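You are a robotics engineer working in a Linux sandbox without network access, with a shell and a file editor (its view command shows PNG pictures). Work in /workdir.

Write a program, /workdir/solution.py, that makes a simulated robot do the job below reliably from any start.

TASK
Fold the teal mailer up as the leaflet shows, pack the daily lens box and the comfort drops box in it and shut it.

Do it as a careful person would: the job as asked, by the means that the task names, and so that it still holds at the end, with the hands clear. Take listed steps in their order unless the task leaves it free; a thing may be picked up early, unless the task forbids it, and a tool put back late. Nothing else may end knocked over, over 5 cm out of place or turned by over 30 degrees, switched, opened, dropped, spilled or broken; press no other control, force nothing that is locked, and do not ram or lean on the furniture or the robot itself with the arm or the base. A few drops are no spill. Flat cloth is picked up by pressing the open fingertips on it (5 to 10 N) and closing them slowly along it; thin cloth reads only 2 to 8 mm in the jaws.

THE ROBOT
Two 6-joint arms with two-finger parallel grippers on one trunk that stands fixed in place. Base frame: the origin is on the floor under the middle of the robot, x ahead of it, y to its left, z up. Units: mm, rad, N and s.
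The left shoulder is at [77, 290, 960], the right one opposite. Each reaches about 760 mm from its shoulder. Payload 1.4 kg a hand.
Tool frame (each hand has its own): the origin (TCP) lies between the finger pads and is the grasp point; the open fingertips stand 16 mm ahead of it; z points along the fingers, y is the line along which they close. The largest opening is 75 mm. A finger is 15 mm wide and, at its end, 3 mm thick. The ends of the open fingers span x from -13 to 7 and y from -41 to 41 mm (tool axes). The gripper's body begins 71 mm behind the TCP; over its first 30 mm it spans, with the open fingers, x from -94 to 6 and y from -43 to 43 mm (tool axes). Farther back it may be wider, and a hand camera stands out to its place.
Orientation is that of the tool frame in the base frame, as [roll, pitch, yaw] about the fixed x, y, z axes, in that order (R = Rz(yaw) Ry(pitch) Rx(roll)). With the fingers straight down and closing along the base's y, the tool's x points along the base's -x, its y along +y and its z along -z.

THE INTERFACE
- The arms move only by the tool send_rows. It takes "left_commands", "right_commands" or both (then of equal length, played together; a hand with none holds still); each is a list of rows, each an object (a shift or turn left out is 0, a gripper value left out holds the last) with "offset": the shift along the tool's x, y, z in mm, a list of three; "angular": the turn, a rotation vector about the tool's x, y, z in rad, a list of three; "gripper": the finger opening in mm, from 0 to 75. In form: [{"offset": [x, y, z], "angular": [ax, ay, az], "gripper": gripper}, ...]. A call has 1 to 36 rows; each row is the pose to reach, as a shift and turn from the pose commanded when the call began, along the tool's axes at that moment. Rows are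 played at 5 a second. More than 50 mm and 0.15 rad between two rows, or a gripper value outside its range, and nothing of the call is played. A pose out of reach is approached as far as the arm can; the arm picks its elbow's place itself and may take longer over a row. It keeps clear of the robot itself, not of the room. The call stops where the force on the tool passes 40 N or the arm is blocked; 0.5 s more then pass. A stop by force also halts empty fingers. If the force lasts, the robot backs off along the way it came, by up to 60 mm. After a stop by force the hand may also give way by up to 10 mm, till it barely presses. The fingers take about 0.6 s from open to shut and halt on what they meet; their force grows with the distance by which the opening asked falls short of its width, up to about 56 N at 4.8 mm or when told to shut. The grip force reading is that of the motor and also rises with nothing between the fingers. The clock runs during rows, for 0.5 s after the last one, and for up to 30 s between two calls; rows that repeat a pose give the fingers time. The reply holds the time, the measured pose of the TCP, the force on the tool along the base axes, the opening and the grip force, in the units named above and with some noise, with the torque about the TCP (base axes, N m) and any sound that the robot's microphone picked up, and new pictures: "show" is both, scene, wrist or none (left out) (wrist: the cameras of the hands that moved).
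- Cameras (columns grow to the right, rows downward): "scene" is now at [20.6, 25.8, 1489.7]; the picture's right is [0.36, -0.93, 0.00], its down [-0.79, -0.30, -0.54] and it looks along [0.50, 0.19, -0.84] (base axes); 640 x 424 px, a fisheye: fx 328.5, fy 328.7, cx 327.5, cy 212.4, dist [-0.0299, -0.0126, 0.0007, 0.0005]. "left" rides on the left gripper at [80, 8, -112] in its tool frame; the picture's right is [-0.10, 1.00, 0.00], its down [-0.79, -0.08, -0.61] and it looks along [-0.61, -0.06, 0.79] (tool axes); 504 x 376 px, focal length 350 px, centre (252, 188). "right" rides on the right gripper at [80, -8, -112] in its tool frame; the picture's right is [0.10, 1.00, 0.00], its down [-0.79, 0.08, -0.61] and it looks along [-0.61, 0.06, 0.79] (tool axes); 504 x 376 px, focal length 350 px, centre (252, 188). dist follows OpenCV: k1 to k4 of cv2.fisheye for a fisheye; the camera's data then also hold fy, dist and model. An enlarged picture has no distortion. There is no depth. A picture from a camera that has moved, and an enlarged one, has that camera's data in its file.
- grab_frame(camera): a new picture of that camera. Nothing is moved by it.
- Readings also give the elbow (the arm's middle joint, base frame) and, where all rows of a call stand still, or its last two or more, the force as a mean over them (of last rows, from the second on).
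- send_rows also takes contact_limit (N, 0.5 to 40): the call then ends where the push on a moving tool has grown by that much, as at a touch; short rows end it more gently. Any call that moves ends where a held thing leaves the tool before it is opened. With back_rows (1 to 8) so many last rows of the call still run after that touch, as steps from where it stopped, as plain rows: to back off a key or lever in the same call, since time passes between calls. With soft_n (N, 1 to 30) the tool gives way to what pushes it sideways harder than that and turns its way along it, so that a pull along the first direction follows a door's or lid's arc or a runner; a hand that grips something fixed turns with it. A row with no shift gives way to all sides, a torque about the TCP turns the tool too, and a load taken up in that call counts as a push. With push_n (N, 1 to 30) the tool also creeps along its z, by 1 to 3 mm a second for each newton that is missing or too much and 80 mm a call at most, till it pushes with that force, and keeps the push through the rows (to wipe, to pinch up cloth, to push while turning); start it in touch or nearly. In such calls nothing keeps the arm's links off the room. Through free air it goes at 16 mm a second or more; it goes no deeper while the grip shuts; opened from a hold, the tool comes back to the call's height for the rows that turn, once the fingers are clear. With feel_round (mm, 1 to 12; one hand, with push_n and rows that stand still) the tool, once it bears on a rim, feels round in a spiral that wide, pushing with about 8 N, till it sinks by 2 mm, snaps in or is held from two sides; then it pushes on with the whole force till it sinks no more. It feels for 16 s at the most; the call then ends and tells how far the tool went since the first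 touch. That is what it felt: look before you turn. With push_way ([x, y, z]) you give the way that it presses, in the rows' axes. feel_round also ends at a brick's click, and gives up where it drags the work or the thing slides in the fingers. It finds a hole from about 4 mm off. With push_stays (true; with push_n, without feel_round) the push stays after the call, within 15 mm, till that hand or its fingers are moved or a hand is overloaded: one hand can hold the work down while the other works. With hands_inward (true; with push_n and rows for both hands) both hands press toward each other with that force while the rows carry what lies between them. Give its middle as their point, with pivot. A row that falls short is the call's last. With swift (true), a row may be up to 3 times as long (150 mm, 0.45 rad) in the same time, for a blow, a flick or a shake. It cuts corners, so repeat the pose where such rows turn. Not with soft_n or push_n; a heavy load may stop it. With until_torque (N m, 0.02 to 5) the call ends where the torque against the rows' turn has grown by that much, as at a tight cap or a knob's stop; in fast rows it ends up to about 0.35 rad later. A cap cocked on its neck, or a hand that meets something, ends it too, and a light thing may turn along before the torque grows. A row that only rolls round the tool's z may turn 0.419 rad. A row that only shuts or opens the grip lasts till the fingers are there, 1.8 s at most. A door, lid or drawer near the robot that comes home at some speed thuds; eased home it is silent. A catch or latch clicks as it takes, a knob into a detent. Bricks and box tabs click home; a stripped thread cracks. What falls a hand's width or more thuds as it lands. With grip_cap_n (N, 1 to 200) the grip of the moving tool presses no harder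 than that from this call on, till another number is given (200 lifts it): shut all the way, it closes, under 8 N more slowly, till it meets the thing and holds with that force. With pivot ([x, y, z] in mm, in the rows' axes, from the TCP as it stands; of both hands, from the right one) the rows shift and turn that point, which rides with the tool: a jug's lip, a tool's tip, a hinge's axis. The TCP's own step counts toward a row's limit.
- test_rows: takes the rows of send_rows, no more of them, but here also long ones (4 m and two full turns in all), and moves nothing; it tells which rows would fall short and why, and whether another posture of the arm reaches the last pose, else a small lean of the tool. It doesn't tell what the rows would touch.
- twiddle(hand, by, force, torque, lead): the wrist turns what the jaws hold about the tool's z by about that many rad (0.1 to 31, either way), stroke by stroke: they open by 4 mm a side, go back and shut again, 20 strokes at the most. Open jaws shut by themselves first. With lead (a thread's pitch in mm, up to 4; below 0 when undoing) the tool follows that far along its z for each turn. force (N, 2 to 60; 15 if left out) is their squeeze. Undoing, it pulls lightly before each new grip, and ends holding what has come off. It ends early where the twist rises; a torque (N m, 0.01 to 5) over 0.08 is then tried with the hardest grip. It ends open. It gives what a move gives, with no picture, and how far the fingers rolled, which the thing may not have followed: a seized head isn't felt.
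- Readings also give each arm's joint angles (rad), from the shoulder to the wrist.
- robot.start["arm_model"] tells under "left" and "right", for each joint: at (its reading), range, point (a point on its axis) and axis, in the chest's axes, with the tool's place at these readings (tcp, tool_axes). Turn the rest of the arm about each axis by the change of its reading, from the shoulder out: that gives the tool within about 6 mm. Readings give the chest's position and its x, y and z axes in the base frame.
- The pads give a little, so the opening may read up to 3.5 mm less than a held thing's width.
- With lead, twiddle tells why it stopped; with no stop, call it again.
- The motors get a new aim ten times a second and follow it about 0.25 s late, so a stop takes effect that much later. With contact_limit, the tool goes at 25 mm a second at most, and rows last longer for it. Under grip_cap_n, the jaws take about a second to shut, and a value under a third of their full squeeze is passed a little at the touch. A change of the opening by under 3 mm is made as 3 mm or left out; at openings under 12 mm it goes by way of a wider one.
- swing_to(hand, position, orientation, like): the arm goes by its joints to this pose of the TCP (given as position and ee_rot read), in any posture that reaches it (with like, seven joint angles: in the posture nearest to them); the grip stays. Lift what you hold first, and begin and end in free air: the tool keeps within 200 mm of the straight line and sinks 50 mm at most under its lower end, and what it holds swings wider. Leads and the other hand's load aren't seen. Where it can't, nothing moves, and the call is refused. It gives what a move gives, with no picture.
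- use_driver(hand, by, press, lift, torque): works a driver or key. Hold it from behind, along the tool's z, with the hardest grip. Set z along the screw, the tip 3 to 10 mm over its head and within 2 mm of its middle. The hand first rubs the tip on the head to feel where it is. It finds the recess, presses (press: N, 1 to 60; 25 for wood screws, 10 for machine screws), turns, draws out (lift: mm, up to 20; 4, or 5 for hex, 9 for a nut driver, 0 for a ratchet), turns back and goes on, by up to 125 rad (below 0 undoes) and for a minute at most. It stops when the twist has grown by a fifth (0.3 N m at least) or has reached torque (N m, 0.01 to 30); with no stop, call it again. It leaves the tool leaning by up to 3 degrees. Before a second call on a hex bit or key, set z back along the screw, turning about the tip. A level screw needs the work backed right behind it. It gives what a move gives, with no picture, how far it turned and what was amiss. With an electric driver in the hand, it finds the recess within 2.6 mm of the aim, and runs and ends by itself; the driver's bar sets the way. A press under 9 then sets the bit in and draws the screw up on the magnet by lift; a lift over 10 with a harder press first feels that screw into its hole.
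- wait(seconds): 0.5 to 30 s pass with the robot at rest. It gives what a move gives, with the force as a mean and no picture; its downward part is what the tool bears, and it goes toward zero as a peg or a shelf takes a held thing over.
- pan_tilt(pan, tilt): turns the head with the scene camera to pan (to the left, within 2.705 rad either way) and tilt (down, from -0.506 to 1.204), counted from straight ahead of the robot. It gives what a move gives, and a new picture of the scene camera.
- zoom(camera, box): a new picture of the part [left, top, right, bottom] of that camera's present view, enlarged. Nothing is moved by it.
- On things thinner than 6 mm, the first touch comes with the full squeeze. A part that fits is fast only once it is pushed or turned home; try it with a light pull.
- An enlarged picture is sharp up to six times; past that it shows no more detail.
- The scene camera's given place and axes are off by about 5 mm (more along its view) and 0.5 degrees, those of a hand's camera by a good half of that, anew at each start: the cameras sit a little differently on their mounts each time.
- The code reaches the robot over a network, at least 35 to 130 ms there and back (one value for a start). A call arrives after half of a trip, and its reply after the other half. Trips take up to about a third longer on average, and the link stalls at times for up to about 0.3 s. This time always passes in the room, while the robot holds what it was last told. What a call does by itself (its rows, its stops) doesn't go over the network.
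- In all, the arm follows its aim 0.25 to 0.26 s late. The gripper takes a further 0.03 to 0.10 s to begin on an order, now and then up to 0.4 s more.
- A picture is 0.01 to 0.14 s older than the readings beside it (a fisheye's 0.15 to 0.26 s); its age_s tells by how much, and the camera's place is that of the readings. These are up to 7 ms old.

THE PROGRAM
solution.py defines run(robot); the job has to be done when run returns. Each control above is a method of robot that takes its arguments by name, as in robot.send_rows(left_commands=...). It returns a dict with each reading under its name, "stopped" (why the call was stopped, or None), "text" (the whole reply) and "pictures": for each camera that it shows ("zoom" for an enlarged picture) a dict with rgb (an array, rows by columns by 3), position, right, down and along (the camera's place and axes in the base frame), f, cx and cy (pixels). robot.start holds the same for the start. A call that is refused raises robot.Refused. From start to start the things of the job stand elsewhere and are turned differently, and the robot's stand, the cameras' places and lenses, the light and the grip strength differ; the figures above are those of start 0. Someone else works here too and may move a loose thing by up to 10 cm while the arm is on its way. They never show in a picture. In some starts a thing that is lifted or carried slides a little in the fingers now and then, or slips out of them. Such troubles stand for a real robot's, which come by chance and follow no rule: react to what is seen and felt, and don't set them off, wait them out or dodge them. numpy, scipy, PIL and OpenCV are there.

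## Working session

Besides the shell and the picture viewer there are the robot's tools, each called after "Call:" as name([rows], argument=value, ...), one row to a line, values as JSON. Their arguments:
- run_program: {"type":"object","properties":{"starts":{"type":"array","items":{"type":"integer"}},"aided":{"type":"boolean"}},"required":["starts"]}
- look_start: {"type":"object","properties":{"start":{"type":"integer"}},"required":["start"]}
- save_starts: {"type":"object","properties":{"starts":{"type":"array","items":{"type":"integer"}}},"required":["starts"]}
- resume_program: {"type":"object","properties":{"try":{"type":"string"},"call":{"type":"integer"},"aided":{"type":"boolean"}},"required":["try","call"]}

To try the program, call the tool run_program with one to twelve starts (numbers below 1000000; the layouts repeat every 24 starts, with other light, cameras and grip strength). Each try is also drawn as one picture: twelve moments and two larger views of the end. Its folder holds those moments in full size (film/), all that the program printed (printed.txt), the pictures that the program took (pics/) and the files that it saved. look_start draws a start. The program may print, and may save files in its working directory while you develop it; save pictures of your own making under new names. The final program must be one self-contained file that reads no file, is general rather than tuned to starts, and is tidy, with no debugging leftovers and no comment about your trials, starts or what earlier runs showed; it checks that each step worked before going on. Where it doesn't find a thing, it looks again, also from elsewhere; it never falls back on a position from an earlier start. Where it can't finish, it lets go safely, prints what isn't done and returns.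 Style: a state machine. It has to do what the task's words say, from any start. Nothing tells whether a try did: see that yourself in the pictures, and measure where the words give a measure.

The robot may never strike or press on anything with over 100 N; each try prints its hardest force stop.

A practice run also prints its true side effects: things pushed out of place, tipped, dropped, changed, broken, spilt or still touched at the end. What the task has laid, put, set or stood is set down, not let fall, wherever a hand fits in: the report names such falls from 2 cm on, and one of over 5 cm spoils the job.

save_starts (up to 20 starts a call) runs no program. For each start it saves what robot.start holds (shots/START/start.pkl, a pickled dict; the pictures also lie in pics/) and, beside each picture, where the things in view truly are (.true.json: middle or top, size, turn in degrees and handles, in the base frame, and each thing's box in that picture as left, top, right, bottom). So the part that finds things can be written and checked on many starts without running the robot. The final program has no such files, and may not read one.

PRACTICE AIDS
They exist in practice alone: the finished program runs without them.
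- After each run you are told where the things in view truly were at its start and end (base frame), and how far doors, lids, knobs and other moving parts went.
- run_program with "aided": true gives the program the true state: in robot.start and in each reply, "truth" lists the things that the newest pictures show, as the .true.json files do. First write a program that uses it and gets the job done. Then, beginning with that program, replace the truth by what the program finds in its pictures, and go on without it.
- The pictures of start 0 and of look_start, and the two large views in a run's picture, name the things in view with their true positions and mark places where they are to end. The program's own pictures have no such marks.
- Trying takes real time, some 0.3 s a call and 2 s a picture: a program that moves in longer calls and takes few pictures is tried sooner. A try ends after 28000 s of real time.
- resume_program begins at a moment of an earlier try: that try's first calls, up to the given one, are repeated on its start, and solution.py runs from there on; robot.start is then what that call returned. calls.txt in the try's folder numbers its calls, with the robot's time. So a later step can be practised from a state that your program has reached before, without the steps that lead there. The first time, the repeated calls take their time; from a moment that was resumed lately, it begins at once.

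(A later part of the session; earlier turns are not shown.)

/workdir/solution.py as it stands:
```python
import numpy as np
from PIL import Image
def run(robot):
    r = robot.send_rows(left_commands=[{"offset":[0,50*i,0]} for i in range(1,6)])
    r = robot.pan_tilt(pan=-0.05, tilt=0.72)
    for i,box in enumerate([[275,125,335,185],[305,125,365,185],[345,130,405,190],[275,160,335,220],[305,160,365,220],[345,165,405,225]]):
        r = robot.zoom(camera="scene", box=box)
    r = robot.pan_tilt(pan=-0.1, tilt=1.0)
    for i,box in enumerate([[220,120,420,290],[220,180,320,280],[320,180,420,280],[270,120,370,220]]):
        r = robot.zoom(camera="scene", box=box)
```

Call:
run_program(starts=[0], aided=true)

```text
start 0: the program ran to its end; ended at 5 s after 13 calls; force stops 0; side effects: none; picture: runs/004_start0/film.png
truly, at the start (base frame, mm): teal mailer middle [461.0, -58.0, 741.0], turned -86.0 degrees; daily lens box middle [450.0, 282.0, 750.0], turned 140.0 degrees; teal mailer inside top [465.0, -57.0, 743.0], turned -86.0 degrees; comfort drops box middle [468.0, -362.0, 749.0], turned -164.0 degrees; teal mailer left front ear middle [370.0, 45.0, 741.0], turned to -0.0 degrees (shut 90.0, open 0.0); teal mailer left inner wall middle [448.0, 131.0, 741.0], turned to 0.0 degrees (shut 90.0, open 0.0); teal mailer left wall top middle [450.0, 97.0, 741.0], turned to 0.0 degrees (shut 90.0, open 0.0); teal mailer left outer wall middle [453.0, 62.0, 741.0], turned to -0.0 degrees (shut 90.0, open 0.0); teal mailer front wall middle [376.0, -63.0, 741.0], turned to 0.0 degrees (shut 90.0, open 0.0); teal mailer left back ear middle [537.0, 56.0, 741.0], turned to 0.0 degrees (shut 90.0, open 0.0); mailing box middle [617.0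, -518.0, 770.0], turned 155.0 degrees; teal mailer back wall middle [546.0, -52.0, 741.0], turned to -0.0 degrees (shut 90.0, open 0.0); teal mailer right front ear middle [384.0, -172.0, 741.0], turned to -0.0 degrees (shut 90.0, open 0.0); teal mailer left lid wing middle [623.0, 53.0, 741.0], turned to 0.0 degrees (shut 90.0, open 0.0); teal mailer right inner wall middle [473.0, -246.0, 741.0], turned to 0.0 degrees (shut 90.0, open 0.0); teal mailer right outer wall middle [469.0, -177.0, 741.0], turned to -0.0 degrees (shut 90.0, open 0.0)
truly, at the end (base frame, mm): teal mailer middle [461.0, -58.0, 741.0], turned -86.0 degrees; daily lens box middle [450.0, 282.0, 750.0], turned 140.0 degrees; teal mailer inside top [465.0, -57.0, 743.0], turned -86.0 degrees; comfort drops box middle [468.0, -362.0, 749.0], turned -164.0 degrees; mailing box middle [617.0, -518.0, 770.0], turned 155.0 degrees; teal mailer left inner wall middle [448.0, 131.0, 741.0], turned to 0.0 degrees (shut 90.0, open 0.0); teal mailer left wall top middle [450.0, 97.0, 741.0], turned to 0.0 degrees (shut 90.0, open 0.0); teal mailer right inner wall middle [473.0, -246.0, 741.0], turned to 0.0 degrees (shut 90.0, open 0.0); orange t-shirt middle [652.0, 387.0, 768.0], its own corners (two of the hem, then the upper outer ends) [[589.0, 405.0, 742.0], [618.0, 318.0, 742.0], [648.0, 291.0, 741.0], [608.0, 469.0, 741.0]], the middle of its top edge [752.0, 366.0, 742.0], 20% lying open; teal mailer left front ear middle [370.0, 45.0, 741.0], turned to -0.0 degrees (shut 90.0, open 0.0); teal mailer left outer wall middle [453.0, 62.0, 741.0], turned to -0.0 degrees (shut 90.0, open 0.0); teal mailer right wall top middle [471.0, -212.0, 741.0], turned to 0.0 degrees (shut 90.0, open 0.0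); teal mailer right front ear middle [384.0, -172.0, 741.0], turned to -0.0 degrees (shut 90.0, open 0.0)
truly, parts that move: teal mailer left front ear turns from 90 (shut) to 0 (open) degrees: -0 at the start, -0 to -0 on the way, -0 at the end; teal mailer left inner wall turns from 90 (shut) to 0 (open) degrees: 0 at the start, 0 to 0 on the way, 0 at the end; teal mailer left wall top turns from 90 (shut) to 0 (open) degrees: 0 at the start, 0 to 0 on the way, 0 at the end; teal mailer left outer wall turns from 90 (shut) to 0 (open) degrees: -0 at the start, -0 to -0 on the way, -0 at the end; teal mailer front wall turns from 90 (shut) to 0 (open) degrees: 0 at the start, 0 to 0 on the way, 0 at the end; teal mailer left back ear turns from 90 (shut) to 0 (open) degrees: 0 at the start, 0 to 0 on the way, 0 at the end; teal mailer back wall turns from 90 (shut) to 0 (open) degrees: -0 at the start, -0 to -0 on the way, -0 at the end; teal mailer right front ear turns from 90 (shut) to 0 (open) degrees: -0 at the start, -0 to -0 on the way, -0 at the end
```

```bash
cd /workdir; ls runs/004_start0/pics; python3 -c "
from PIL import Image
import glob
fs=sorted(glob.glob('runs/004_start0/pics/*zoom.png'))
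im=Image.new('RGB',(1920,1280))
for i,f in enumerate(fs[:6]): im.paste(Image.open(f),((i%3)*640,(i//3)*640))
im.save('pics/leaflet.png')
im=Image.new('RGB',(1280,1280))
for i,f in enumerate(fs[6:]): im.paste(Image.open(f),((i%2)*640,(i//2)*640))
im.save('pics/blank.png')
"
```

```text
000_left.json
000_left.png
000_right.json
000_right.png
000_scene.json
000_scene.png
002_scene.json
002_scene.png
003_zoom.json
003_zoom.png
004_zoom.json
004_zoom.png
005_zoom.json
005_zoom.png
006_zoom.json
006_zoom.png
007_zoom.json
007_zoom.png
008_zoom.json
008_zoom.png
009_scene.json
009_scene.png
010_zoom.json
010_zoom.png
011_zoom.json
011_zoom.png
012_zoom.json
012_zoom.png
013_zoom.json
013_zoom.png
```

View /workdir/pics/leaflet.png

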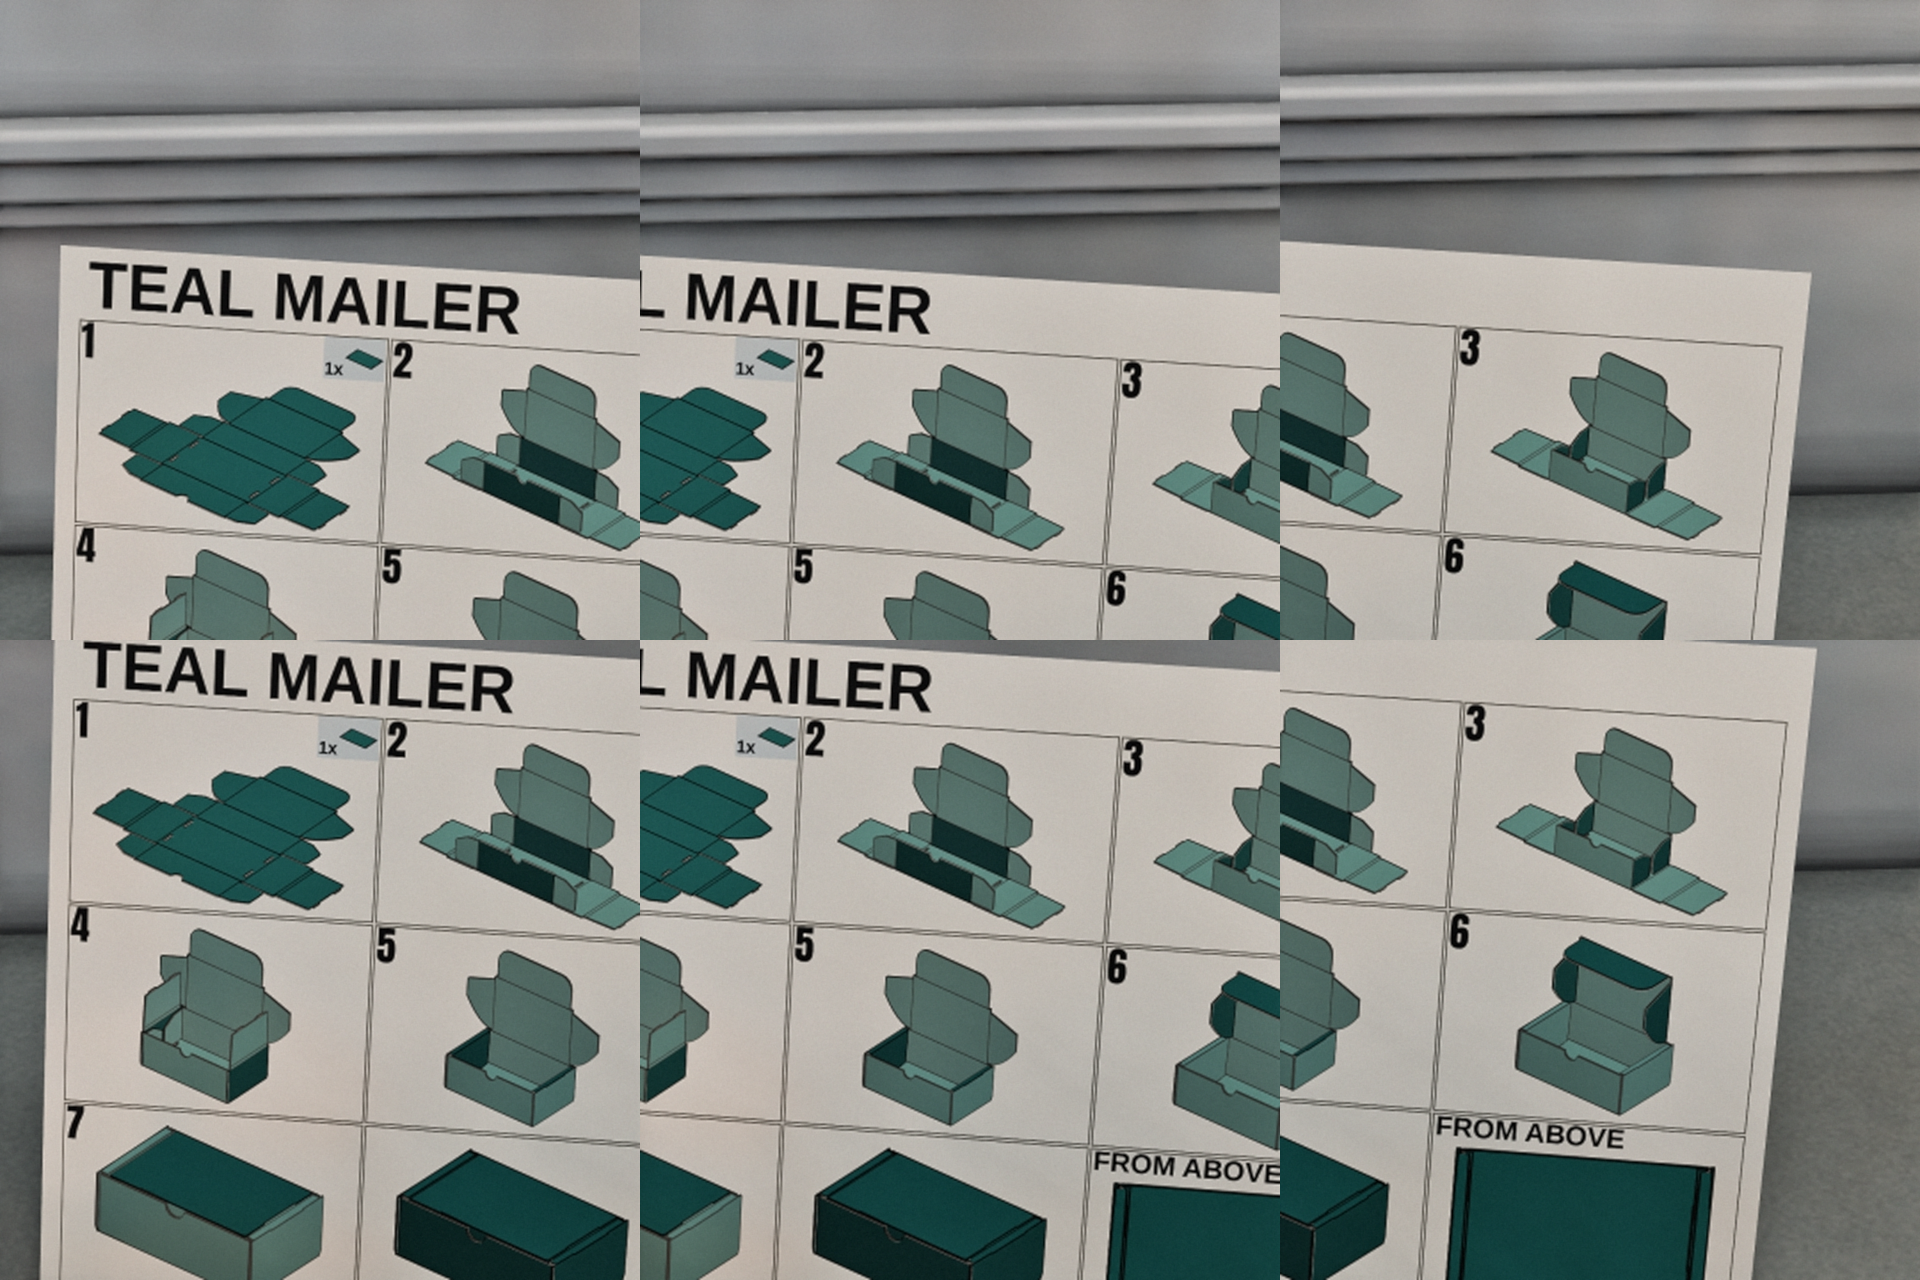

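View /workdir/pics/blank.png

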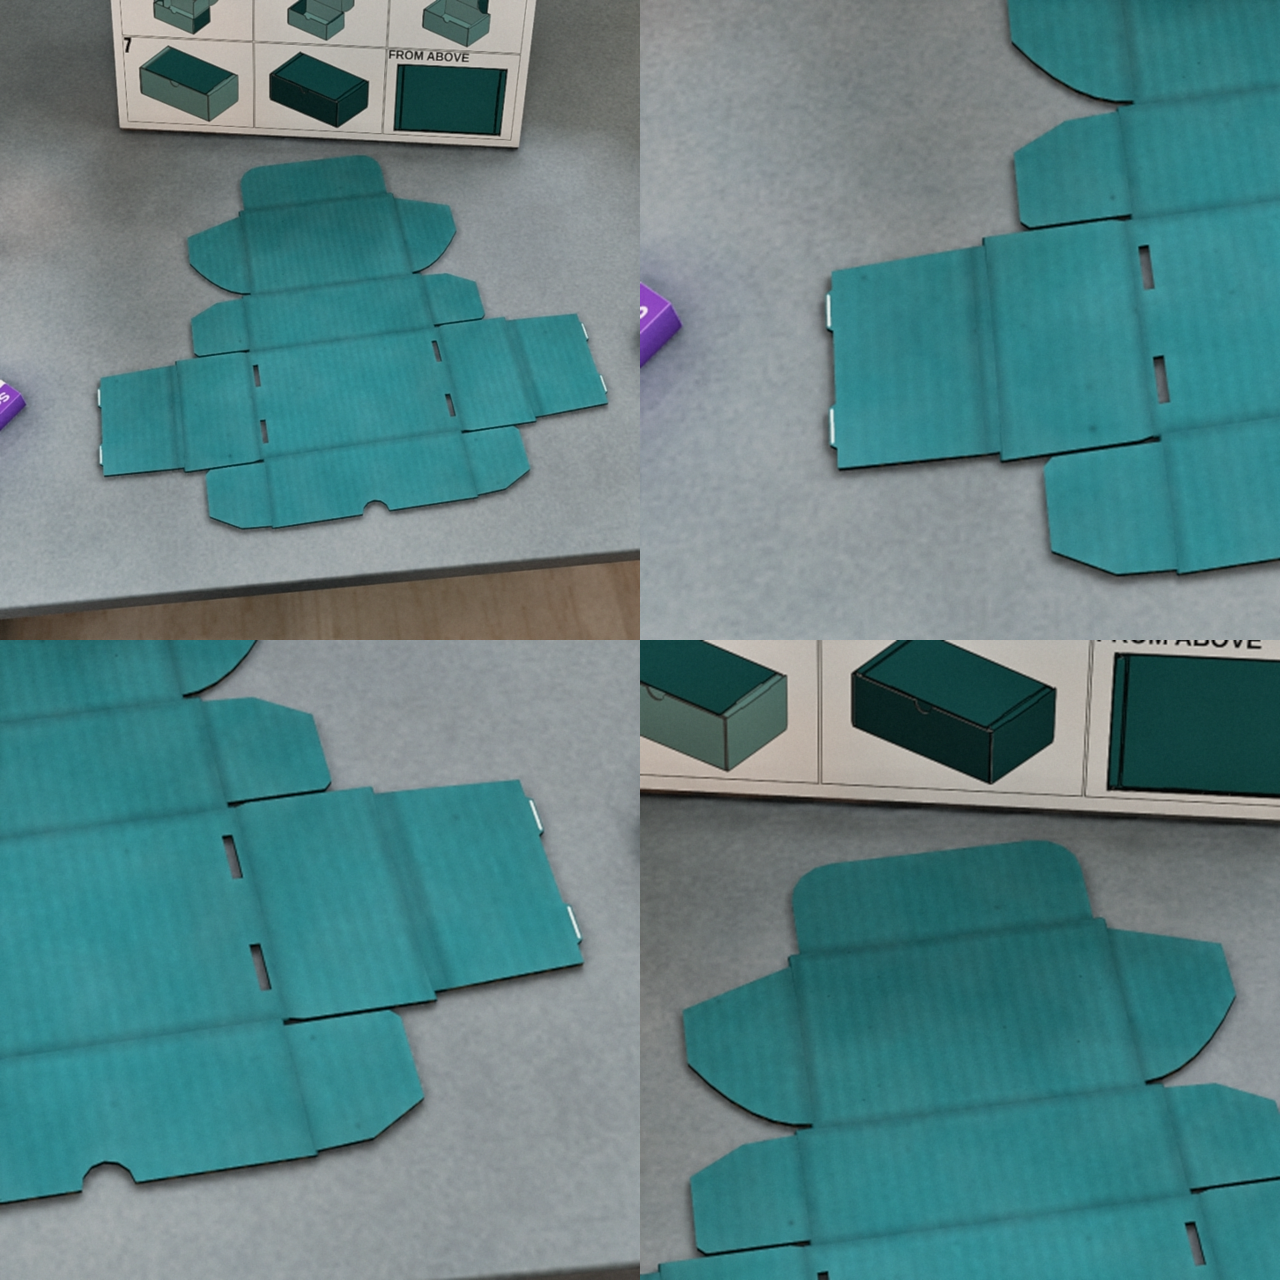

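```bash
cd /workdir; pip list 2>/dev/null | head -40; which gcc g++ cc; mkdir -p dev; cat > dev/lib0.py <<'EOF'
import numpy as np, cv2, time, pickle
from scipy.spatial.transform import Rotation as Rot
np.set_printoptions(precision=1, suppress=True, linewidth=200)
def rpy(a): return Rot.from_euler('xyz', a).as_matrix()
def rv(v): return Rot.from_rotvec(v).as_matrix()
def logR(R): return Rot.from_matrix(R).as_rotvec()
def unit(v):
    v=np.asarray(v,float); return v/np.linalg.norm(v)
def frame(z, y):
    z=unit(z); y=np.asarray(y,float); y=unit(y-z*(y@z)); return np.column_stack([np.cross(y,z),y,z])
DOWN=frame([0,0,-1],[0,1,0])
class Bot:
    def __init__(s, robot):
        s.r=robot; s.last=robot.start; s.cmd={}; s.grip={}
        for h in ('left','right'):
            s.cmd[h]=s.meas(h); s.grip[h]=s.last[h+'_width']
    def meas(s,h): return np.array(s.last[h+'_position'],float), rpy(s.last[h+'_ee_rot'])
    def force(s,h): return np.array(s.last[h+'_contact_force'])
    def play(s, paths, **kw):
        """paths: hand -> list of (p,R,g)"""
        n=max(len(p) for p in paths.values())
        for i0 in range(0,n,36):
            args={}; ends={}
            for h,path in paths.items():
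                path=list(path)+[path[-1]]*(n-len(path))
                p0,R0=s.cmd[h]; rows=[]
                for p,R,g in path[i0:i0+36]:
                    row={'offset':[float(x) for x in R0.T@(p-p0)],'angular':[float(x) for x in logR(R0.T@R)]}
                    if g is not None: row['gripper']=float(g); s.grip[h]=g
                    rows.append(row); ends[h]=(np.array(p,float),R)
                args[h+'_commands']=rows
            s.last=s.r.send_rows(**args,**kw)
            if s.last['stopped']:
                print('STOP',s.last['stopped'])
                for h in paths: s.cmd[h]=s.meas(h)
                return False
            s.cmd.update(ends)
        return True
    def line(s,a,b,g=None,step=40,astep=0.13):
        (p0,R0),(p1,R1)=a[:2],b[:2]
        p1=np.asarray(p1,float)
        w=logR(R0.T@R1); n=max(1,int(np.ceil(max(np.linalg.norm(p1-p0)/step,np.linalg.norm(w)/astep))))
        return [(p0+(p1-p0)*k/n,R0@rv(w*k/n),g) for k in range(1,n+1)]
    def go(s,h,p,R=None,g=None,step=40,hold=0,**kw):
        R=s.cmd[h][1] if R is None else R
        path=s.line(s.cmd[h],(p,R),g,step)
        return s.play({h:path+[path[-1]]*hold},**kw)
    def err(s,h):
        p,R=s.meas(h); pc,Rc=s.cmd[h]
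        return p-pc, np.degrees(logR(R@Rc.T))
    def say(s,h,tag=''):
        e,a=s.err(h)
        print(tag,h,'t',s.last['clock'],'p',s.meas(h)[0],'e',e,'a',a,'F',s.force(h),'w',s.last[h+'_width'])
    def zoom_at(s,p,half=60,cam='scene',pic=None):
        c=pic or s.scene
        uv=project(c,np.array([p],float))[0]
        H,W=c['rgb'].shape[:2]
        x=float(np.clip(uv[0],half,W-half)); y=float(np.clip(uv[1],half,H-half))
        r=s.r.zoom(camera=cam,box=[x-half,y-half,x+half,y+half])
        s.truth=r.get('truth')
        return r['pictures']['zoom']
    def head(s,pan,tilt):
        s.last=s.r.pan_tilt(pan=pan,tilt=tilt); s.scene=s.last['pictures']['scene']
def project(c,P):
    d=np.asarray(P,float)-c['position']
    x,y,z=d@c['right'],d@c['down'],d@c['along']
    if c.get('model')=='fisheye':
        r=np.hypot(x,y)+1e-9; t=np.arctan2(r,z); k=c['dist']
        td=t*(1+k[0]*t**2+k[1]*t**4+k[2]*t**6+k[3]*t**8)
        return np.stack([c['cx']+c['f']*td*x/r,c['cy']+c['fy']*td*y/r],-1)
    return np.stack([c['cx']+c['f']*x/z,c['cy']+c['f']*y/z],-1)
EOF
cat > dev/e1.py <<'EOF'
def run(robot):
    b=Bot(robot)
    b.go('left',[300,400,1000],DOWN)
    b.head(-0.1,0.9)
    cam=b.scene['position']; out=[]
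    P=np.array([330,-60,1050.])
    for name,z,y,g in [('a',[0,1,0],[0,0,1],75),('b',[0,1,0],[0,0,1],0),('c',[0,1,0],[-1,0,1],0),('d',[0,1,0],[-1,0,0],0),('e',[0,1,0],[-1,0,-1],0),('f',[0,1,0],[-1,0,-1],75),('g',[0,1,0],[-1,0,-1],35)]:
        R=frame(z,y)
        b.go('right',P,R,g,hold=4)
        b.say('right',name); print(b.last['right_joint angles'])
        p,Rm=b.meas('right')
        z1=b.zoom_at(p-Rm[:,2]*70,90)
        z2=b.zoom_at(p-Rm[:,2]*10,35)
        w=robot.grab_frame(camera='right')['pictures']['right']
        out.append((name,p,Rm,g,z1,z2,w))
    pickle.dump(out,open('grip.pkl','wb'))
EOF
cat dev/lib0.py dev/e1.py > solution.py
```

```text
which: no gcc in (/usr/local/sbin:/usr/local/bin:/usr/sbin:/usr/bin:/sbin:/bin)
which: no g++ in (/usr/local/sbin:/usr/local/bin:/usr/sbin:/usr/bin:/sbin:/bin)
which: no cc in (/usr/local/sbin:/usr/local/bin:/usr/sbin:/usr/bin:/sbin:/bin)
```

Call:
run_program(starts=[0])

```text
start 0: the program ran to its end; ended at 19 s after 30 calls; force stops 0; side effects: none; picture: runs/005_start0/film.png
truly, at the start (base frame, mm): teal mailer middle [461.0, -58.0, 741.0], turned -86.0 degrees; daily lens box middle [450.0, 282.0, 750.0], turned 140.0 degrees; teal mailer inside top [465.0, -57.0, 743.0], turned -86.0 degrees; comfort drops box middle [468.0, -362.0, 749.0], turned -164.0 degrees; teal mailer left front ear middle [370.0, 45.0, 741.0], turned to -0.0 degrees (shut 90.0, open 0.0); teal mailer left inner wall middle [448.0, 131.0, 741.0], turned to 0.0 degrees (shut 90.0, open 0.0); teal mailer left wall top middle [450.0, 97.0, 741.0], turned to 0.0 degrees (shut 90.0, open 0.0); teal mailer left outer wall middle [453.0, 62.0, 741.0], turned to -0.0 degrees (shut 90.0, open 0.0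); teal mailer front wall middle [376.0, -63.0, 741.0], turned to 0.0 degrees (shut 90.0, open 0.0); teal mailer left back ear middle [537.0, 56.0, 741.0], turned to 0.0 degrees (shut 90.0, open 0.0); mailing box middle [617.0, -518.0, 770.0], turned 155.0 degrees; teal mailer back wall middle [546.0, -52.0, 741.0], turned to -0.0 degrees (shut 90.0, open 0.0); teal mailer right front ear middle [384.0, -172.0, 741.0], turned to -0.0 degrees (shut 90.0, open 0.0); teal mailer left lid wing middle [623.0, 53.0, 741.0], turned to 0.0 degrees (shut 90.0, open 0.0); teal mailer right inner wall middle [473.0, -246.0, 741.0], turned to 0.0 degrees (shut 90.0, open 0.0); teal mailer right outer wall middle [469.0, -177.0, 741.0], turned to -0.0 degrees (shut 90.0, open 0.0)
truly, at the end (base frame, mm): teal mailer middle [461.0, -58.0, 741.0], turned -86.0 degrees; daily lens box middle [450.0, 282.0, 750.0], turned 140.0 degrees; teal mailer inside top [465.0, -57.0, 743.0], turned -86.0 degrees; comfort drops box middle [468.0, -362.0, 749.0], turned -164.0 degrees; teal mailer right inner wall middle [473.0, -246.0, 741.0], turned to 0.0 degrees (shut 90.0, open 0.0); teal mailer right front ear middle [384.0, -172.0, 741.0], turned to -0.0 degrees (shut 90.0, open 0.0); teal mailer right wall top middle [471.0, -212.0, 741.0], turned to 0.0 degrees (shut 90.0, open 0.0); teal mailer right outer wall middle [469.0, -177.0, 741.0], turned to -0.0 degrees (shut 90.0, open 0.0); mailing box middle [617.0, -518.0, 770.0], turned 155.0 degrees; teal mailer left inner wall middle [448.0, 131.0, 741.0], turned to 0.0 degrees (shut 90.0, open 0.0); orange t-shirt middle [652.0, 387.0, 768.0], its own corners (two of the hem, then the upper outer ends) [[589.0, 405.0, 742.0],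 [618.0, 318.0, 742.0], [648.0, 291.0, 741.0], [608.0, 469.0, 741.0]], the middle of its top edge [752.0, 366.0, 742.0], 20% lying open; teal mailer right back ear middle [552.0, -161.0, 741.0], turned to 0.0 degrees (shut 90.0, open 0.0); teal mailer left wall top middle [450.0, 97.0, 741.0], turned to 0.0 degrees (shut 90.0, open 0.0); teal mailer front wall middle [376.0, -63.0, 741.0], turned to 0.0 degrees (shut 90.0, open 0.0); teal mailer left front ear middle [370.0, 45.0, 741.0], turned to -0.0 degrees (shut 90.0, open 0.0)
truly, parts that move: teal mailer left front ear turns from 90 (shut) to 0 (open) degrees: -0 at the start, -0 to -0 on the way, -0 at the end; teal mailer left inner wall turns from 90 (shut) to 0 (open) degrees: 0 at the start, 0 to 0 on the way, 0 at the end; teal mailer left wall top turns from 90 (shut) to 0 (open) degrees: 0 at the start, 0 to 0 on the way, 0 at the end; teal mailer left outer wall turns from 90 (shut) to 0 (open) degrees: -0 at the start, -0 to -0 on the way, -0 at the end; teal mailer front wall turns from 90 (shut) to 0 (open) degrees: 0 at the start, 0 to 0 on the way, 0 at the end; teal mailer left back ear turns from 90 (shut) to 0 (open) degrees: 0 at the start, 0 to 0 on the way, 0 at the end; teal mailer back wall turns from 90 (shut) to 0 (open) degrees: -0 at the start, -0 to -0 on the way, -0 at the end; teal mailer right front ear turns from 90 (shut) to 0 (open) degrees: -0 at the start, -0 to -0 on the way, -0 at the end
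a right t 5.0 p [ 309.2 -423.3  973.4] e [ -20.8 -363.3  -76.6] a [-67.2  -0.4   0.3] F [ 4.3 -3.1  1.2] w 75.0
[-0.569, 0.358, 0.0, 1.485, 1.522, 1.239, -0.613]
b right t 7.4 p [ 309.5 -421.   974. ] e [ -20.5 -361.   -76. ] a [-66.8  -0.3   0.2] F [ 0.8 -1.  -0.5] w 0.0
[-0.565, 0.356, 0.0, 1.489, 1.522, 1.232, -0.609]
c right t 10.5 p [ 309.4 -420.5  975.8] e [ -20.6 -360.5  -74.2] a [-67.    0.6  -0.6] F [ 2.5 -2.5  0.3] w 0.0
[-0.511, 0.248, 0.0, 1.574, 1.524, 1.222, -1.318]
d right t 12.8 p [ 310.3 -418.3  977.8] e [ -19.7 -358.3  -72.2] a [-66.7   4.2  -3.2] F [ 2.  -1.2  0.2] w 0.0
[-0.515, 0.129, 0.0, 1.688, 1.527, 1.218, -2.035]
e right t 14.0 p [ 310.6 -418.   977.4] e [ -19.4 -358.   -72.6] a [-62.3  43.3 -28.9] F [ 2.  -1.9  0.3] w 0.0
[-0.515, 0.129, 0.0, 1.689, 1.527, 1.218, -2.047]
f right t 16.3 p [ 311.2 -417.1  977.8] e [ -18.8 -357.1  -72.2] a [-62.5  43.1 -28.6] F [-2.8  3.2 -1.9] w 74.7
[-0.511, 0.127, 0.0, 1.689, 1.529, 1.218, -2.049]
g right t 18.6 p [ 311.  -418.   977.7] e [ -19.  -358.   -72.3] a [-62.4  43.1 -28.7] F [-1.4  1.3  0.1] w 34.8
[-0.513, 0.127, 0.0, 1.689, 1.529, 1.218, -2.049]
```

```bash
cd /workdir; python3 -c "
import pickle, numpy as np
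np.set_printoptions(precision=3,suppress=True,linewidth=200)
for s in range(0,12,2):
  d=pickle.load(open(f'shots/{s}/start.pkl','rb'))
  print(d['chest position'],d['chest axes'], d['head pan, tilt'], d['pictures']['scene']['f'], d['pictures']['left']['f'], d['pictures']['right']['f'])
  for h in ('left','right'):
    m=d['arm_model'][h]; P=np.array(m['point']); A=np.array(m['axis']); q=np.array(m['at']); T=np.array(m['tool_axes']); tcp=np.array(m['tcp'])
    n=A[1]; rad=np.cross(n,[0,0,1])
    W=P[5]+A[5]*((P[6]-P[5])@A[5])
    ang=lambda v: np.arctan2(v@rad,v[2])
    print(h,P[0],'az',np.arctan2(rad[1],rad[0])/q[0], 'off',(P[1]-P[0])@rad,P[1][2],'L1 %.2f L2 %.2f L3 %.2f'%(np.linalg.norm(P[3]-P[1]),np.linalg.norm(P[4]-P[3]),np.linalg.norm(W-P[4])),
      np.array([ang(P[3]-P[1])-q[1],ang(P[4]-P[3])-q[1]-q[3],(ang(W-P[4])-q[1]-q[3]-q[4]+3)%(2*np.pi)-3, np.arccos(T[2]@n)-q[5],np.arccos(-T[2]@n)-q[5]]),T@(W-tcp), (W-P[0])@n, np.array([np.arctan2(T[1]@A[5],T[0]@A[5]),q[6]]))
"; python3 -c "import matplotlib" ; python3 -c "import numba"; python3 --version
```

```text
[0.0, -0.1, 960.0] [[1.0, 0.0, 0.0], [0.0, 1.0, 0.0], [0.0, 0.0, 1.0]] [0.37, 1.002] 328.5 350.2 350.2
left [ 60.  300.  -40.9] az -1.0000207255330458 off 20.013549999999984 0.0 L1 263.98 L2 252.22 L3 74.05 [-0.    -0.24  -0.001  0.017  0.   ] [ -44.022    0.007 -166.21 ] 0.01024999999999611 [-2.603  0.538]
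right [  60.  -300.   -40.9] az 0.9999410265502328 off 19.981319999999993 0.0 L1 264.06 L2 252.28 L3 74.01 [ 0.    -0.24   0.     0.    -0.019] [ -44.064    0.056 -166.311] 0.062019999999949275 [ 0.716 -0.716]
[0.1, -0.0, 960.2] [[1.0, 0.0, 0.0], [0.0, 1.0, 0.0], [0.0, 0.0, 1.0]] [-0.354, 1.201] 328.5 350.2 350.2
left [ 60.  300.  -40.9] az -0.9999221609696236 off 19.99171000000001 0.0 L1 263.96 L2 252.27 L3 73.99 [ 0.    -0.24   0.001 -0.012 -0.   ] [ -44.045    0.025 -166.31 ] 0.03610000000001643 [-2.68   0.461]
right [  60.  -300.   -40.9] az 1.0000380601701746 off 20.013459999999984 0.0 L1 263.99 L2 252.24 L3 73.99 [-0.    -0.24   0.     0.    -0.017] [ -43.99    -0.005 -166.337] 0.03495999999999597 [ 0.539 -0.539]
[0.1, 0.1, 960.0] [[1.0, 0.0004, 0.0], [-0.0004, 1.0, 0.0], [0.0, 0.0, 1.0]] [0.497, 0.97] 328.5 350.2 350.2
left [ 60.  300.  -40.9] az -1.0000392210229676 off 20.03138000000001 0.0 L1 264.01 L2 252.25 L3 73.96 [-0.    -0.24  -0.    -0.007 -0.   ] [ -44.017   -0.031 -166.341] -0.042480000000012515 [-2.623  0.518]
right [  60.  -300.   -40.9] az 0.9998479945685571 off 20.014589999999984 0.0 L1 264.02 L2 252.25 L3 74.03 [-0.    -0.24   0.001  0.    -0.001] [ -44.014   -0.002 -166.255] -0.04748000000001467 [-0.537  0.537]
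[0.1, -0.1, 960.1] [[1.0, 0.0, 0.0], [0.0, 1.0, 0.0], [0.0, 0.0, 1.0]] [0.054, 1.201] 328.5 350.2 350.2
left [ 60.  300.  -40.9] az -1.000210165585432 off 19.988899999999994 0.0 L1 263.98 L2 252.24 L3 73.99 [-0.    -0.24   0.     0.016 -0.   ] [ -43.969   -0.011 -166.381] 0.014231959685609691 [-2.888  0.254]
right [  60.  -300.   -40.9] az 0.9999515370443972 off 20.04080000000001 0.0 L1 263.97 L2 252.26 L3 74.03 [-0.    -0.24  -0.    -0.     0.019] [ -44.048    0.028 -166.316] 0.003789999999982117 [-0.62  0.62]
[-0.1, -0.0, 960.0] [[1.0, 0.0, 0.0], [0.0, 1.0, 0.0], [0.0, 0.0, 1.0]] [-0.236, 0.848] 328.5 350.2 350.2
left [ 60.  300.  -40.9] az -1.0000764988117692 off 19.94265999999999 0.0 L1 263.98 L2 252.19 L3 74.02 [ 0.    -0.241 -0.    -0.016 -0.   ] [ -43.927   -0.032 -166.306] -0.03418189186598141 [-2.573  0.569]
right [  60.  -300.   -40.9] az 1.0001550492622293 off 19.99168000000001 0.0 L1 264.05 L2 252.20 L3 74.04 [ 0.   -0.24 -0.    0.    0.01] [ -44.034    0.033 -166.23 ] -0.010759999999992644 [-0.466  0.466]
[0.1, -0.1, 960.0] [[1.0, 0.0, 0.0], [0.0, 1.0, 0.0], [0.0, 0.0, 1.0]] [0.154, 1.201] 328.5 350.2 350.2
left [ 60.  300.  -40.9] az -0.9999875477081075 off 19.95324000000001 0.0 L1 264.06 L2 252.16 L3 74.02 [ 0.    -0.24  -0.    -0.013  0.   ] [ -44.036   -0.026 -166.321] 0.022980000000008723 [-2.333  0.808]
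right [  60.  -300.   -40.9] az 0.9999667482155981 off 20.01312000000001 0.0 L1 263.98 L2 252.26 L3 73.99 [-0.    -0.24  -0.    -0.    -0.004] [ -43.936   -0.02  -166.282] -0.01037999999999294 [ 0.865 -0.865]
Python 3.13.15Traceback (most recent call last):
  File "<string>", line 1, in <module>
    import matplotlib
ModuleNotFoundError: No module named 'matplotlib'
Traceback (most recent call last):
  File "<string>", line 1, in <module>
    import numba
ModuleNotFoundError: No module named 'numba'
```

```bash
cd /workdir; cat > dev/kin.py <<'EOF'
MIR=np.diag([1.,-1.,1.])
QLO=np.array([-2.583,-1.535,0.035,-1.535,0.035,-2.059]); QHI=np.array([3.019,2.059,3.054,1.535,3.106,2.059])
WRIST=np.array([-44.,0,-166.3]); BASE=np.array([60.,-300,960]); UP=np.array([0,0,1.])
def chain(h,q):
    rad=np.array([np.cos(q[0]),np.sin(q[0]),0]); n=np.array([-rad[1],rad[0],0])
    way=lambda a: rad*np.sin(a)+UP*np.cos(a)
    S=BASE+20*rad; E=S+264*way(q[1]); J=E+252.24*way(q[1]+q[2]-0.2402)
    d=way(q[1]+q[2]+q[3]); W=J+74*d; e=np.cross(n,d)
    z=np.cos(q[4])*n+np.sin(q[4])*d; x=np.cos(q[5])*e+np.sin(q[5])*np.cross(z,e)
    R=np.column_stack([x,np.cross(z,x),z]); pts=np.array([S,E,J,W,W-R@WRIST])
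    return (pts@MIR,MIR@R@MIR) if h=='left' else (pts,R)
def fk(h,q):
    pts,R=chain(h,q); return pts[-1],R
def ik(h,p,R):
    p=np.asarray(p,float)
    if h=='left': p,R=MIR@p,MIR@R@MIR
    W=p+R@WRIST-BASE; az=np.arctan2(W[1],W[0])
    rad=np.array([np.cos(az),np.sin(az),0]); n=np.array([-rad[1],rad[0],0]); z=R[:,2]
    q5=np.arccos(np.clip(z@n,-1,1)); d=unit(z-(z@n)*n); e=np.cross(n,d)
    q6=np.arctan2(-R[:,1]@e,R[:,0]@e); a=np.arctan2(d@rad,d[2])%(2*np.pi)
    J=W-74*d-20*rad; r,hh=J@rad,J[2]; D=np.hypot(r,hh)
    c=(D*D-264**2-252.24**2)/(2*264*252.24)
    if abs(c)>1: return None
    b=np.arccos(c); q2=np.arctan2(r,hh)-np.arctan2(252.24*np.sin(b),264+252.24*c); q3=b+0.2402
    return np.array([az,q2,q3,(a-q2-q3+np.pi)%(2*np.pi)-np.pi,q5,q6])
def margin(h,p,R):
    q=ik(h,p,R)
    if q is None: return -9.
    lo=QLO.copy(); lo[2]=0.45
    return float(min((q-lo).min(),(QHI-q).min()))
def jpath(h,a,b,g=None,step=40,astep=0.12):
    qa,qb=ik(h,*a[:2]),ik(h,*b[:2])
    fine=[fk(h,qa+(qb-qa)*t) for t in np.linspace(0,1,21)]
    big=max(max(np.linalg.norm(u[0]-v[0])/step,np.linalg.norm(logR(u[1].T@v[1]))/astep) for u,v in zip(fine,fine[1:]))
    n=max(1,int(np.ceil(big*20)))
    return [fk(h,qa+(qb-qa)*k/n)+(g,) for k in range(1,n+1)]
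EOF
cat > dev/t_kin.py <<'EOF'
exec(open('dev/lib0.py').read()); exec(open('dev/kin.py').read())
np.set_printoptions(precision=3)
for s in range(3):
  d=pickle.load(open(f'shots/{s}/start.pkl','rb'))
  for h in ('left','right'):
    q=np.delete(d[h+'_joint angles'],2); p,R=fk(h,q)
    print(p-d[h+'_position'],np.degrees(logR(R.T@rpy(d[h+'_ee_rot']))),ik(h,p,R)-q)
P=np.array([400,-60,1050.])
for name,z,y,g in [('a',[0.3,1,0],[0,0,1],75),('b',[0.3,1,0],[0,0,-1],0),('c',[0.3,1,0],[-1,0,1],0),('d',[0.3,1,0],[-1,0,0],0),('e',[0.3,1,0],[-1,0,-1],0),('f',[0.3,1,0],[1,0,-1],75),('g',[0.3,1,0],[1,0,1],35)]:
    print(name,ik('right',P,frame(z,y)),margin('right',P,frame(z,y)))
EOF
python3 dev/t_kin.py
```

```text
[ 0.262 -0.375 -0.004] [-0.049  0.    -0.025] [-0.  0. -0.  0.  0. -0.]
[-0.045 -0.031  0.43 ] [-0.043 -0.012  0.032] [ 0.  0.  0. -0.  0.  0.]
[-0.209  0.004  0.489] [ 0.013 -0.022  0.137] [ 0. -0.  0. -0.  0.  0.]
[ 0.269 -0.22  -0.02 ] [-0.103 -0.043  0.023] [ 0.  0. -0.  0.  0.  0.]
[ 0.367 -0.237 -0.074] [-0.07   0.109 -0.079] [-0.  0. -0. -0.  0. -0.]
[-0.326 -0.02  -0.212] [ 0.022 -0.127 -0.023] [ 0. -0.  0.  0.  0.  0.]
a [ 0.201  0.224  2.313 -0.966  0.492  1.571] 0.4572965823511409
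b [ 0.357 -0.037  2.609 -1.     0.649 -1.571] 0.4453972423213344
c [ 0.218  0.107  2.303 -0.838  0.51   0.807] 0.4747800752344562
d [ 0.269 -0.027  2.379 -0.781  0.561  0.   ] 0.5259509132277105
e [ 0.331 -0.097  2.507 -0.84   0.622 -0.807] 0.5467883947926393
f [ 0.331  0.123  2.62  -1.172  0.622 -2.335] -0.2756567297775976
g [ 0.218  0.287  2.399 -1.115  0.51   2.335] -0.2756567297775976
```

```bash
cd /workdir; cat > dev/e1.py <<'EOF'
def run(robot):
    b=Bot(robot)
    b.go('left',[300,400,1000],DOWN)
    b.head(-0.25,0.9)
    out=[]
    P=np.array([400,-60,1050.])
    for name,z,y,g in [('a',[0.1,1,0],[-0.6,0,0.8],75),('b',[0.1,1,0],[-0.6,0,0.8],0),('c',[0.1,1,0],[-0.8,0,-0.6],0),('d',[0.1,1,0],[-0.8,0,-0.6],75),('e',[0.1,1,0],[-0.8,0,-0.6],30),('f',[0.1,1,0],[-0.1,0,-1],75)]:
        R=frame(z,y)
        path=jpath('right',b.cmd['right'],(P,R),g)
        b.play({'right':path+[path[-1]]*4})
        b.say('right',name); print(b.last['right_joint angles'])
        p,Rm=b.meas('right')
        z1=b.zoom_at(p-Rm[:,2]*70,80)
        z2=b.zoom_at(p-Rm[:,2]*20,35)
        w=robot.grab_frame(camera='right')['pictures']['right']
        out.append((name,p,Rm,g,z1,z2,w))
    pickle.dump(out,open('grip.pkl','wb'))
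EOF
cat dev/lib0.py dev/kin.py dev/e1.py > solution.py
```

```text
(no output)
```

Call:
run_program(starts=[0], aided=true)

```text
start 0: the program ran to its end; ended at 24 s after 26 calls; force stops 0; side effects: none; picture: runs/006_start0/film.png
truly, at the start (base frame, mm): teal mailer middle [461.0, -58.0, 741.0], turned -86.0 degrees; daily lens box middle [450.0, 282.0, 750.0], turned 140.0 degrees; teal mailer inside top [465.0, -57.0, 743.0], turned -86.0 degrees; comfort drops box middle [468.0, -362.0, 749.0], turned -164.0 degrees; teal mailer left front ear middle [370.0, 45.0, 741.0], turned to -0.0 degrees (shut 90.0, open 0.0); teal mailer left inner wall middle [448.0, 131.0, 741.0], turned to 0.0 degrees (shut 90.0, open 0.0); teal mailer left wall top middle [450.0, 97.0, 741.0], turned to 0.0 degrees (shut 90.0, open 0.0); teal mailer left outer wall middle [453.0, 62.0, 741.0], turned to -0.0 degrees (shut 90.0, open 0.0); teal mailer front wall middle [376.0, -63.0, 741.0], turned to 0.0 degrees (shut 90.0, open 0.0); teal mailer left back ear middle [537.0, 56.0, 741.0], turned to 0.0 degrees (shut 90.0, open 0.0); mailing box middle [617.0, -518.0, 770.0], turned 155.0 degrees; teal mailer back wall middle [546.0, -52.0, 741.0], turned to -0.0 degrees (shut 90.0, open 0.0); teal mailer right front ear middle [384.0, -172.0, 741.0], turned to -0.0 degrees (shut 90.0, open 0.0); teal mailer left lid wing middle [623.0, 53.0, 741.0], turned to 0.0 degrees (shut 90.0, open 0.0); teal mailer right inner wall middle [473.0, -246.0, 741.0], turned to 0.0 degrees (shut 90.0, open 0.0); teal mailer right outer wall middle [469.0, -177.0, 741.0], turned to -0.0 degrees (shut 90.0, open 0.0)
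truly, at the end (base frame, mm): teal mailer middle [461.0, -58.0, 741.0], turned -86.0 degrees; daily lens box middle [450.0, 282.0, 750.0], turned 140.0 degrees; teal mailer inside top [465.0, -57.0, 743.0], turned -86.0 degrees; teal mailer front wall middle [376.0, -63.0, 741.0], turned to 0.0 degrees (shut 90.0, open 0.0); teal mailer right front ear middle [384.0, -172.0, 741.0], turned to -0.0 degrees (shut 90.0, open 0.0); teal mailer left front ear middle [370.0, 45.0, 741.0], turned to -0.0 degrees (shut 90.0, open 0.0); teal mailer right outer wall middle [469.0, -177.0, 741.0], turned to -0.0 degrees (shut 90.0, open 0.0); teal mailer left outer wall middle [453.0, 62.0, 741.0], turned to -0.0 degrees (shut 90.0, open 0.0); teal mailer back wall middle [546.0, -52.0, 741.0], turned to -0.0 degrees (shut 90.0, open 0.0); teal mailer right wall top middle [471.0, -212.0, 741.0], turned to 0.0 degrees (shut 90.0, open 0.0); teal mailer left wall top middle [450.0, 97.0, 741.0], turned to 0.0 degrees (shut 90.0, open 0.0); teal mailer right back ear middle [552.0, -161.0, 741.0], turned to 0.0 degrees (shut 90.0, open 0.0); teal mailer left back ear middle [537.0, 56.0, 741.0], turned to 0.0 degrees (shut 90.0, open 0.0); teal mailer right inner wall middle [473.0, -246.0, 741.0], turned to 0.0 degrees (shut 90.0, open 0.0); teal mailer left inner wall middle [448.0, 131.0, 741.0], turned to 0.0 degrees (shut 90.0, open 0.0); teal mailer lid middle [630.0, -47.0, 741.0], turned to -0.0 degrees (shut 90.0, open 0.0)
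truly, parts that move: teal mailer left front ear turns from 90 (shut) to 0 (open) degrees: -0 at the start, -0 to -0 on the way, -0 at the end; teal mailer left inner wall turns from 90 (shut) to 0 (open) degrees: 0 at the start, 0 to 0 on the way, 0 at the end; teal mailer left wall top turns from 90 (shut) to 0 (open) degrees: 0 at the start, 0 to 0 on the way, 0 at the end; teal mailer left outer wall turns from 90 (shut) to 0 (open) degrees: -0 at the start, -0 to -0 on the way, -0 at the end; teal mailer front wall turns from 90 (shut) to 0 (open) degrees: 0 at the start, 0 to 0 on the way, 0 at the end; teal mailer left back ear turns from 90 (shut) to 0 (open) degrees: 0 at the start, 0 to 0 on the way, 0 at the end; teal mailer back wall turns from 90 (shut) to 0 (open) degrees: -0 at the start, -0 to -0 on the way, -0 at the end; teal mailer right front ear turns from 90 (shut) to 0 (open) degrees: -0 at the start, -0 to -0 on the way, -0 at the end
a right t 8.9 p [ 396.9  -58.8 1048.2] e [-3.1  1.2 -1.8] a [-0.2  0.3 -0.3] F [ 3.2  0.4 -0.3] w 75.0
[0.201, 0.227, 0.0, 2.18, -0.822, 0.307, 0.923]
b right t 11.3 p [ 396.8  -59.1 1049.6] e [-3.2  0.9 -0.4] a [-0.1  0.  -0.3] F [ 0.6  0.3 -0.8] w 0.0
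[0.201, 0.223, 0.0, 2.178, -0.82, 0.305, 0.922]
c right t 15.8 p [ 399.4  -59.3 1051.1] e [-0.6  0.7  1.1] a [ 0.1 -0.   0.5] F [ 3.6  0.7 -0.2] w 0.0
[0.255, 0.012, 0.0, 2.381, -0.829, 0.346, -0.639]
d right t 18.2 p [ 399.3  -59.6 1050.2] e [-0.7  0.4  0.2] a [0.1 0.2 0.3] F [ 2.3 -0.7  0.3] w 74.7
[0.255, 0.012, 0.0, 2.384, -0.829, 0.347, -0.639]
e right t 20.4 p [ 399.4  -59.6 1050.1] e [-0.6  0.4  0.1] a [0.1 0.2 0.3] F [ 1.5  0.4 -0.5] w 30.0
[0.255, 0.012, 0.0, 2.384, -0.829, 0.349, -0.639]
f right t 23.7 p [ 399.7  -58.6 1049.5] e [-0.3  1.4 -0.5] a [-0.1  1.1  0.2] F [ 0.6 -0.6  1.7] w 75.0
[0.278, 0.035, 0.0, 2.503, -0.956, 0.372, -1.461]
```

```bash
cd /workdir; ls runs/006_start0; cat > dev/v1.py <<'EOF'
exec(open('dev/lib0.py').read())
from PIL import Image
out=pickle.load(open('runs/006_start0/grip.pkl','rb'))
ims=[]
for i in (0,2,3):
    name,p,R,g,z1,z2,w=out[i]
    col=[]
    for z in (z1,z2):
        im=(255*(z['rgb']/255.)**0.6).astype(np.uint8).copy()
        for k,c in enumerate([(255,0,0),(0,255,0),(0,0,255)]):
            a=project(z,[p,p+R[:,k]*16]).astype(int); cv2.line(im,tuple(a[0].tolist()),tuple(a[1].tolist()),c,1)
        col.append(im)
    ims.append(np.vstack(col))
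Image.fromarray(np.hstack(ims)).save('pics/g.png')
EOF
python3 dev/v1.py
```

```text
calls.txt
film
film.png
grip.pkl
pics
printed.txt
solution.py
```

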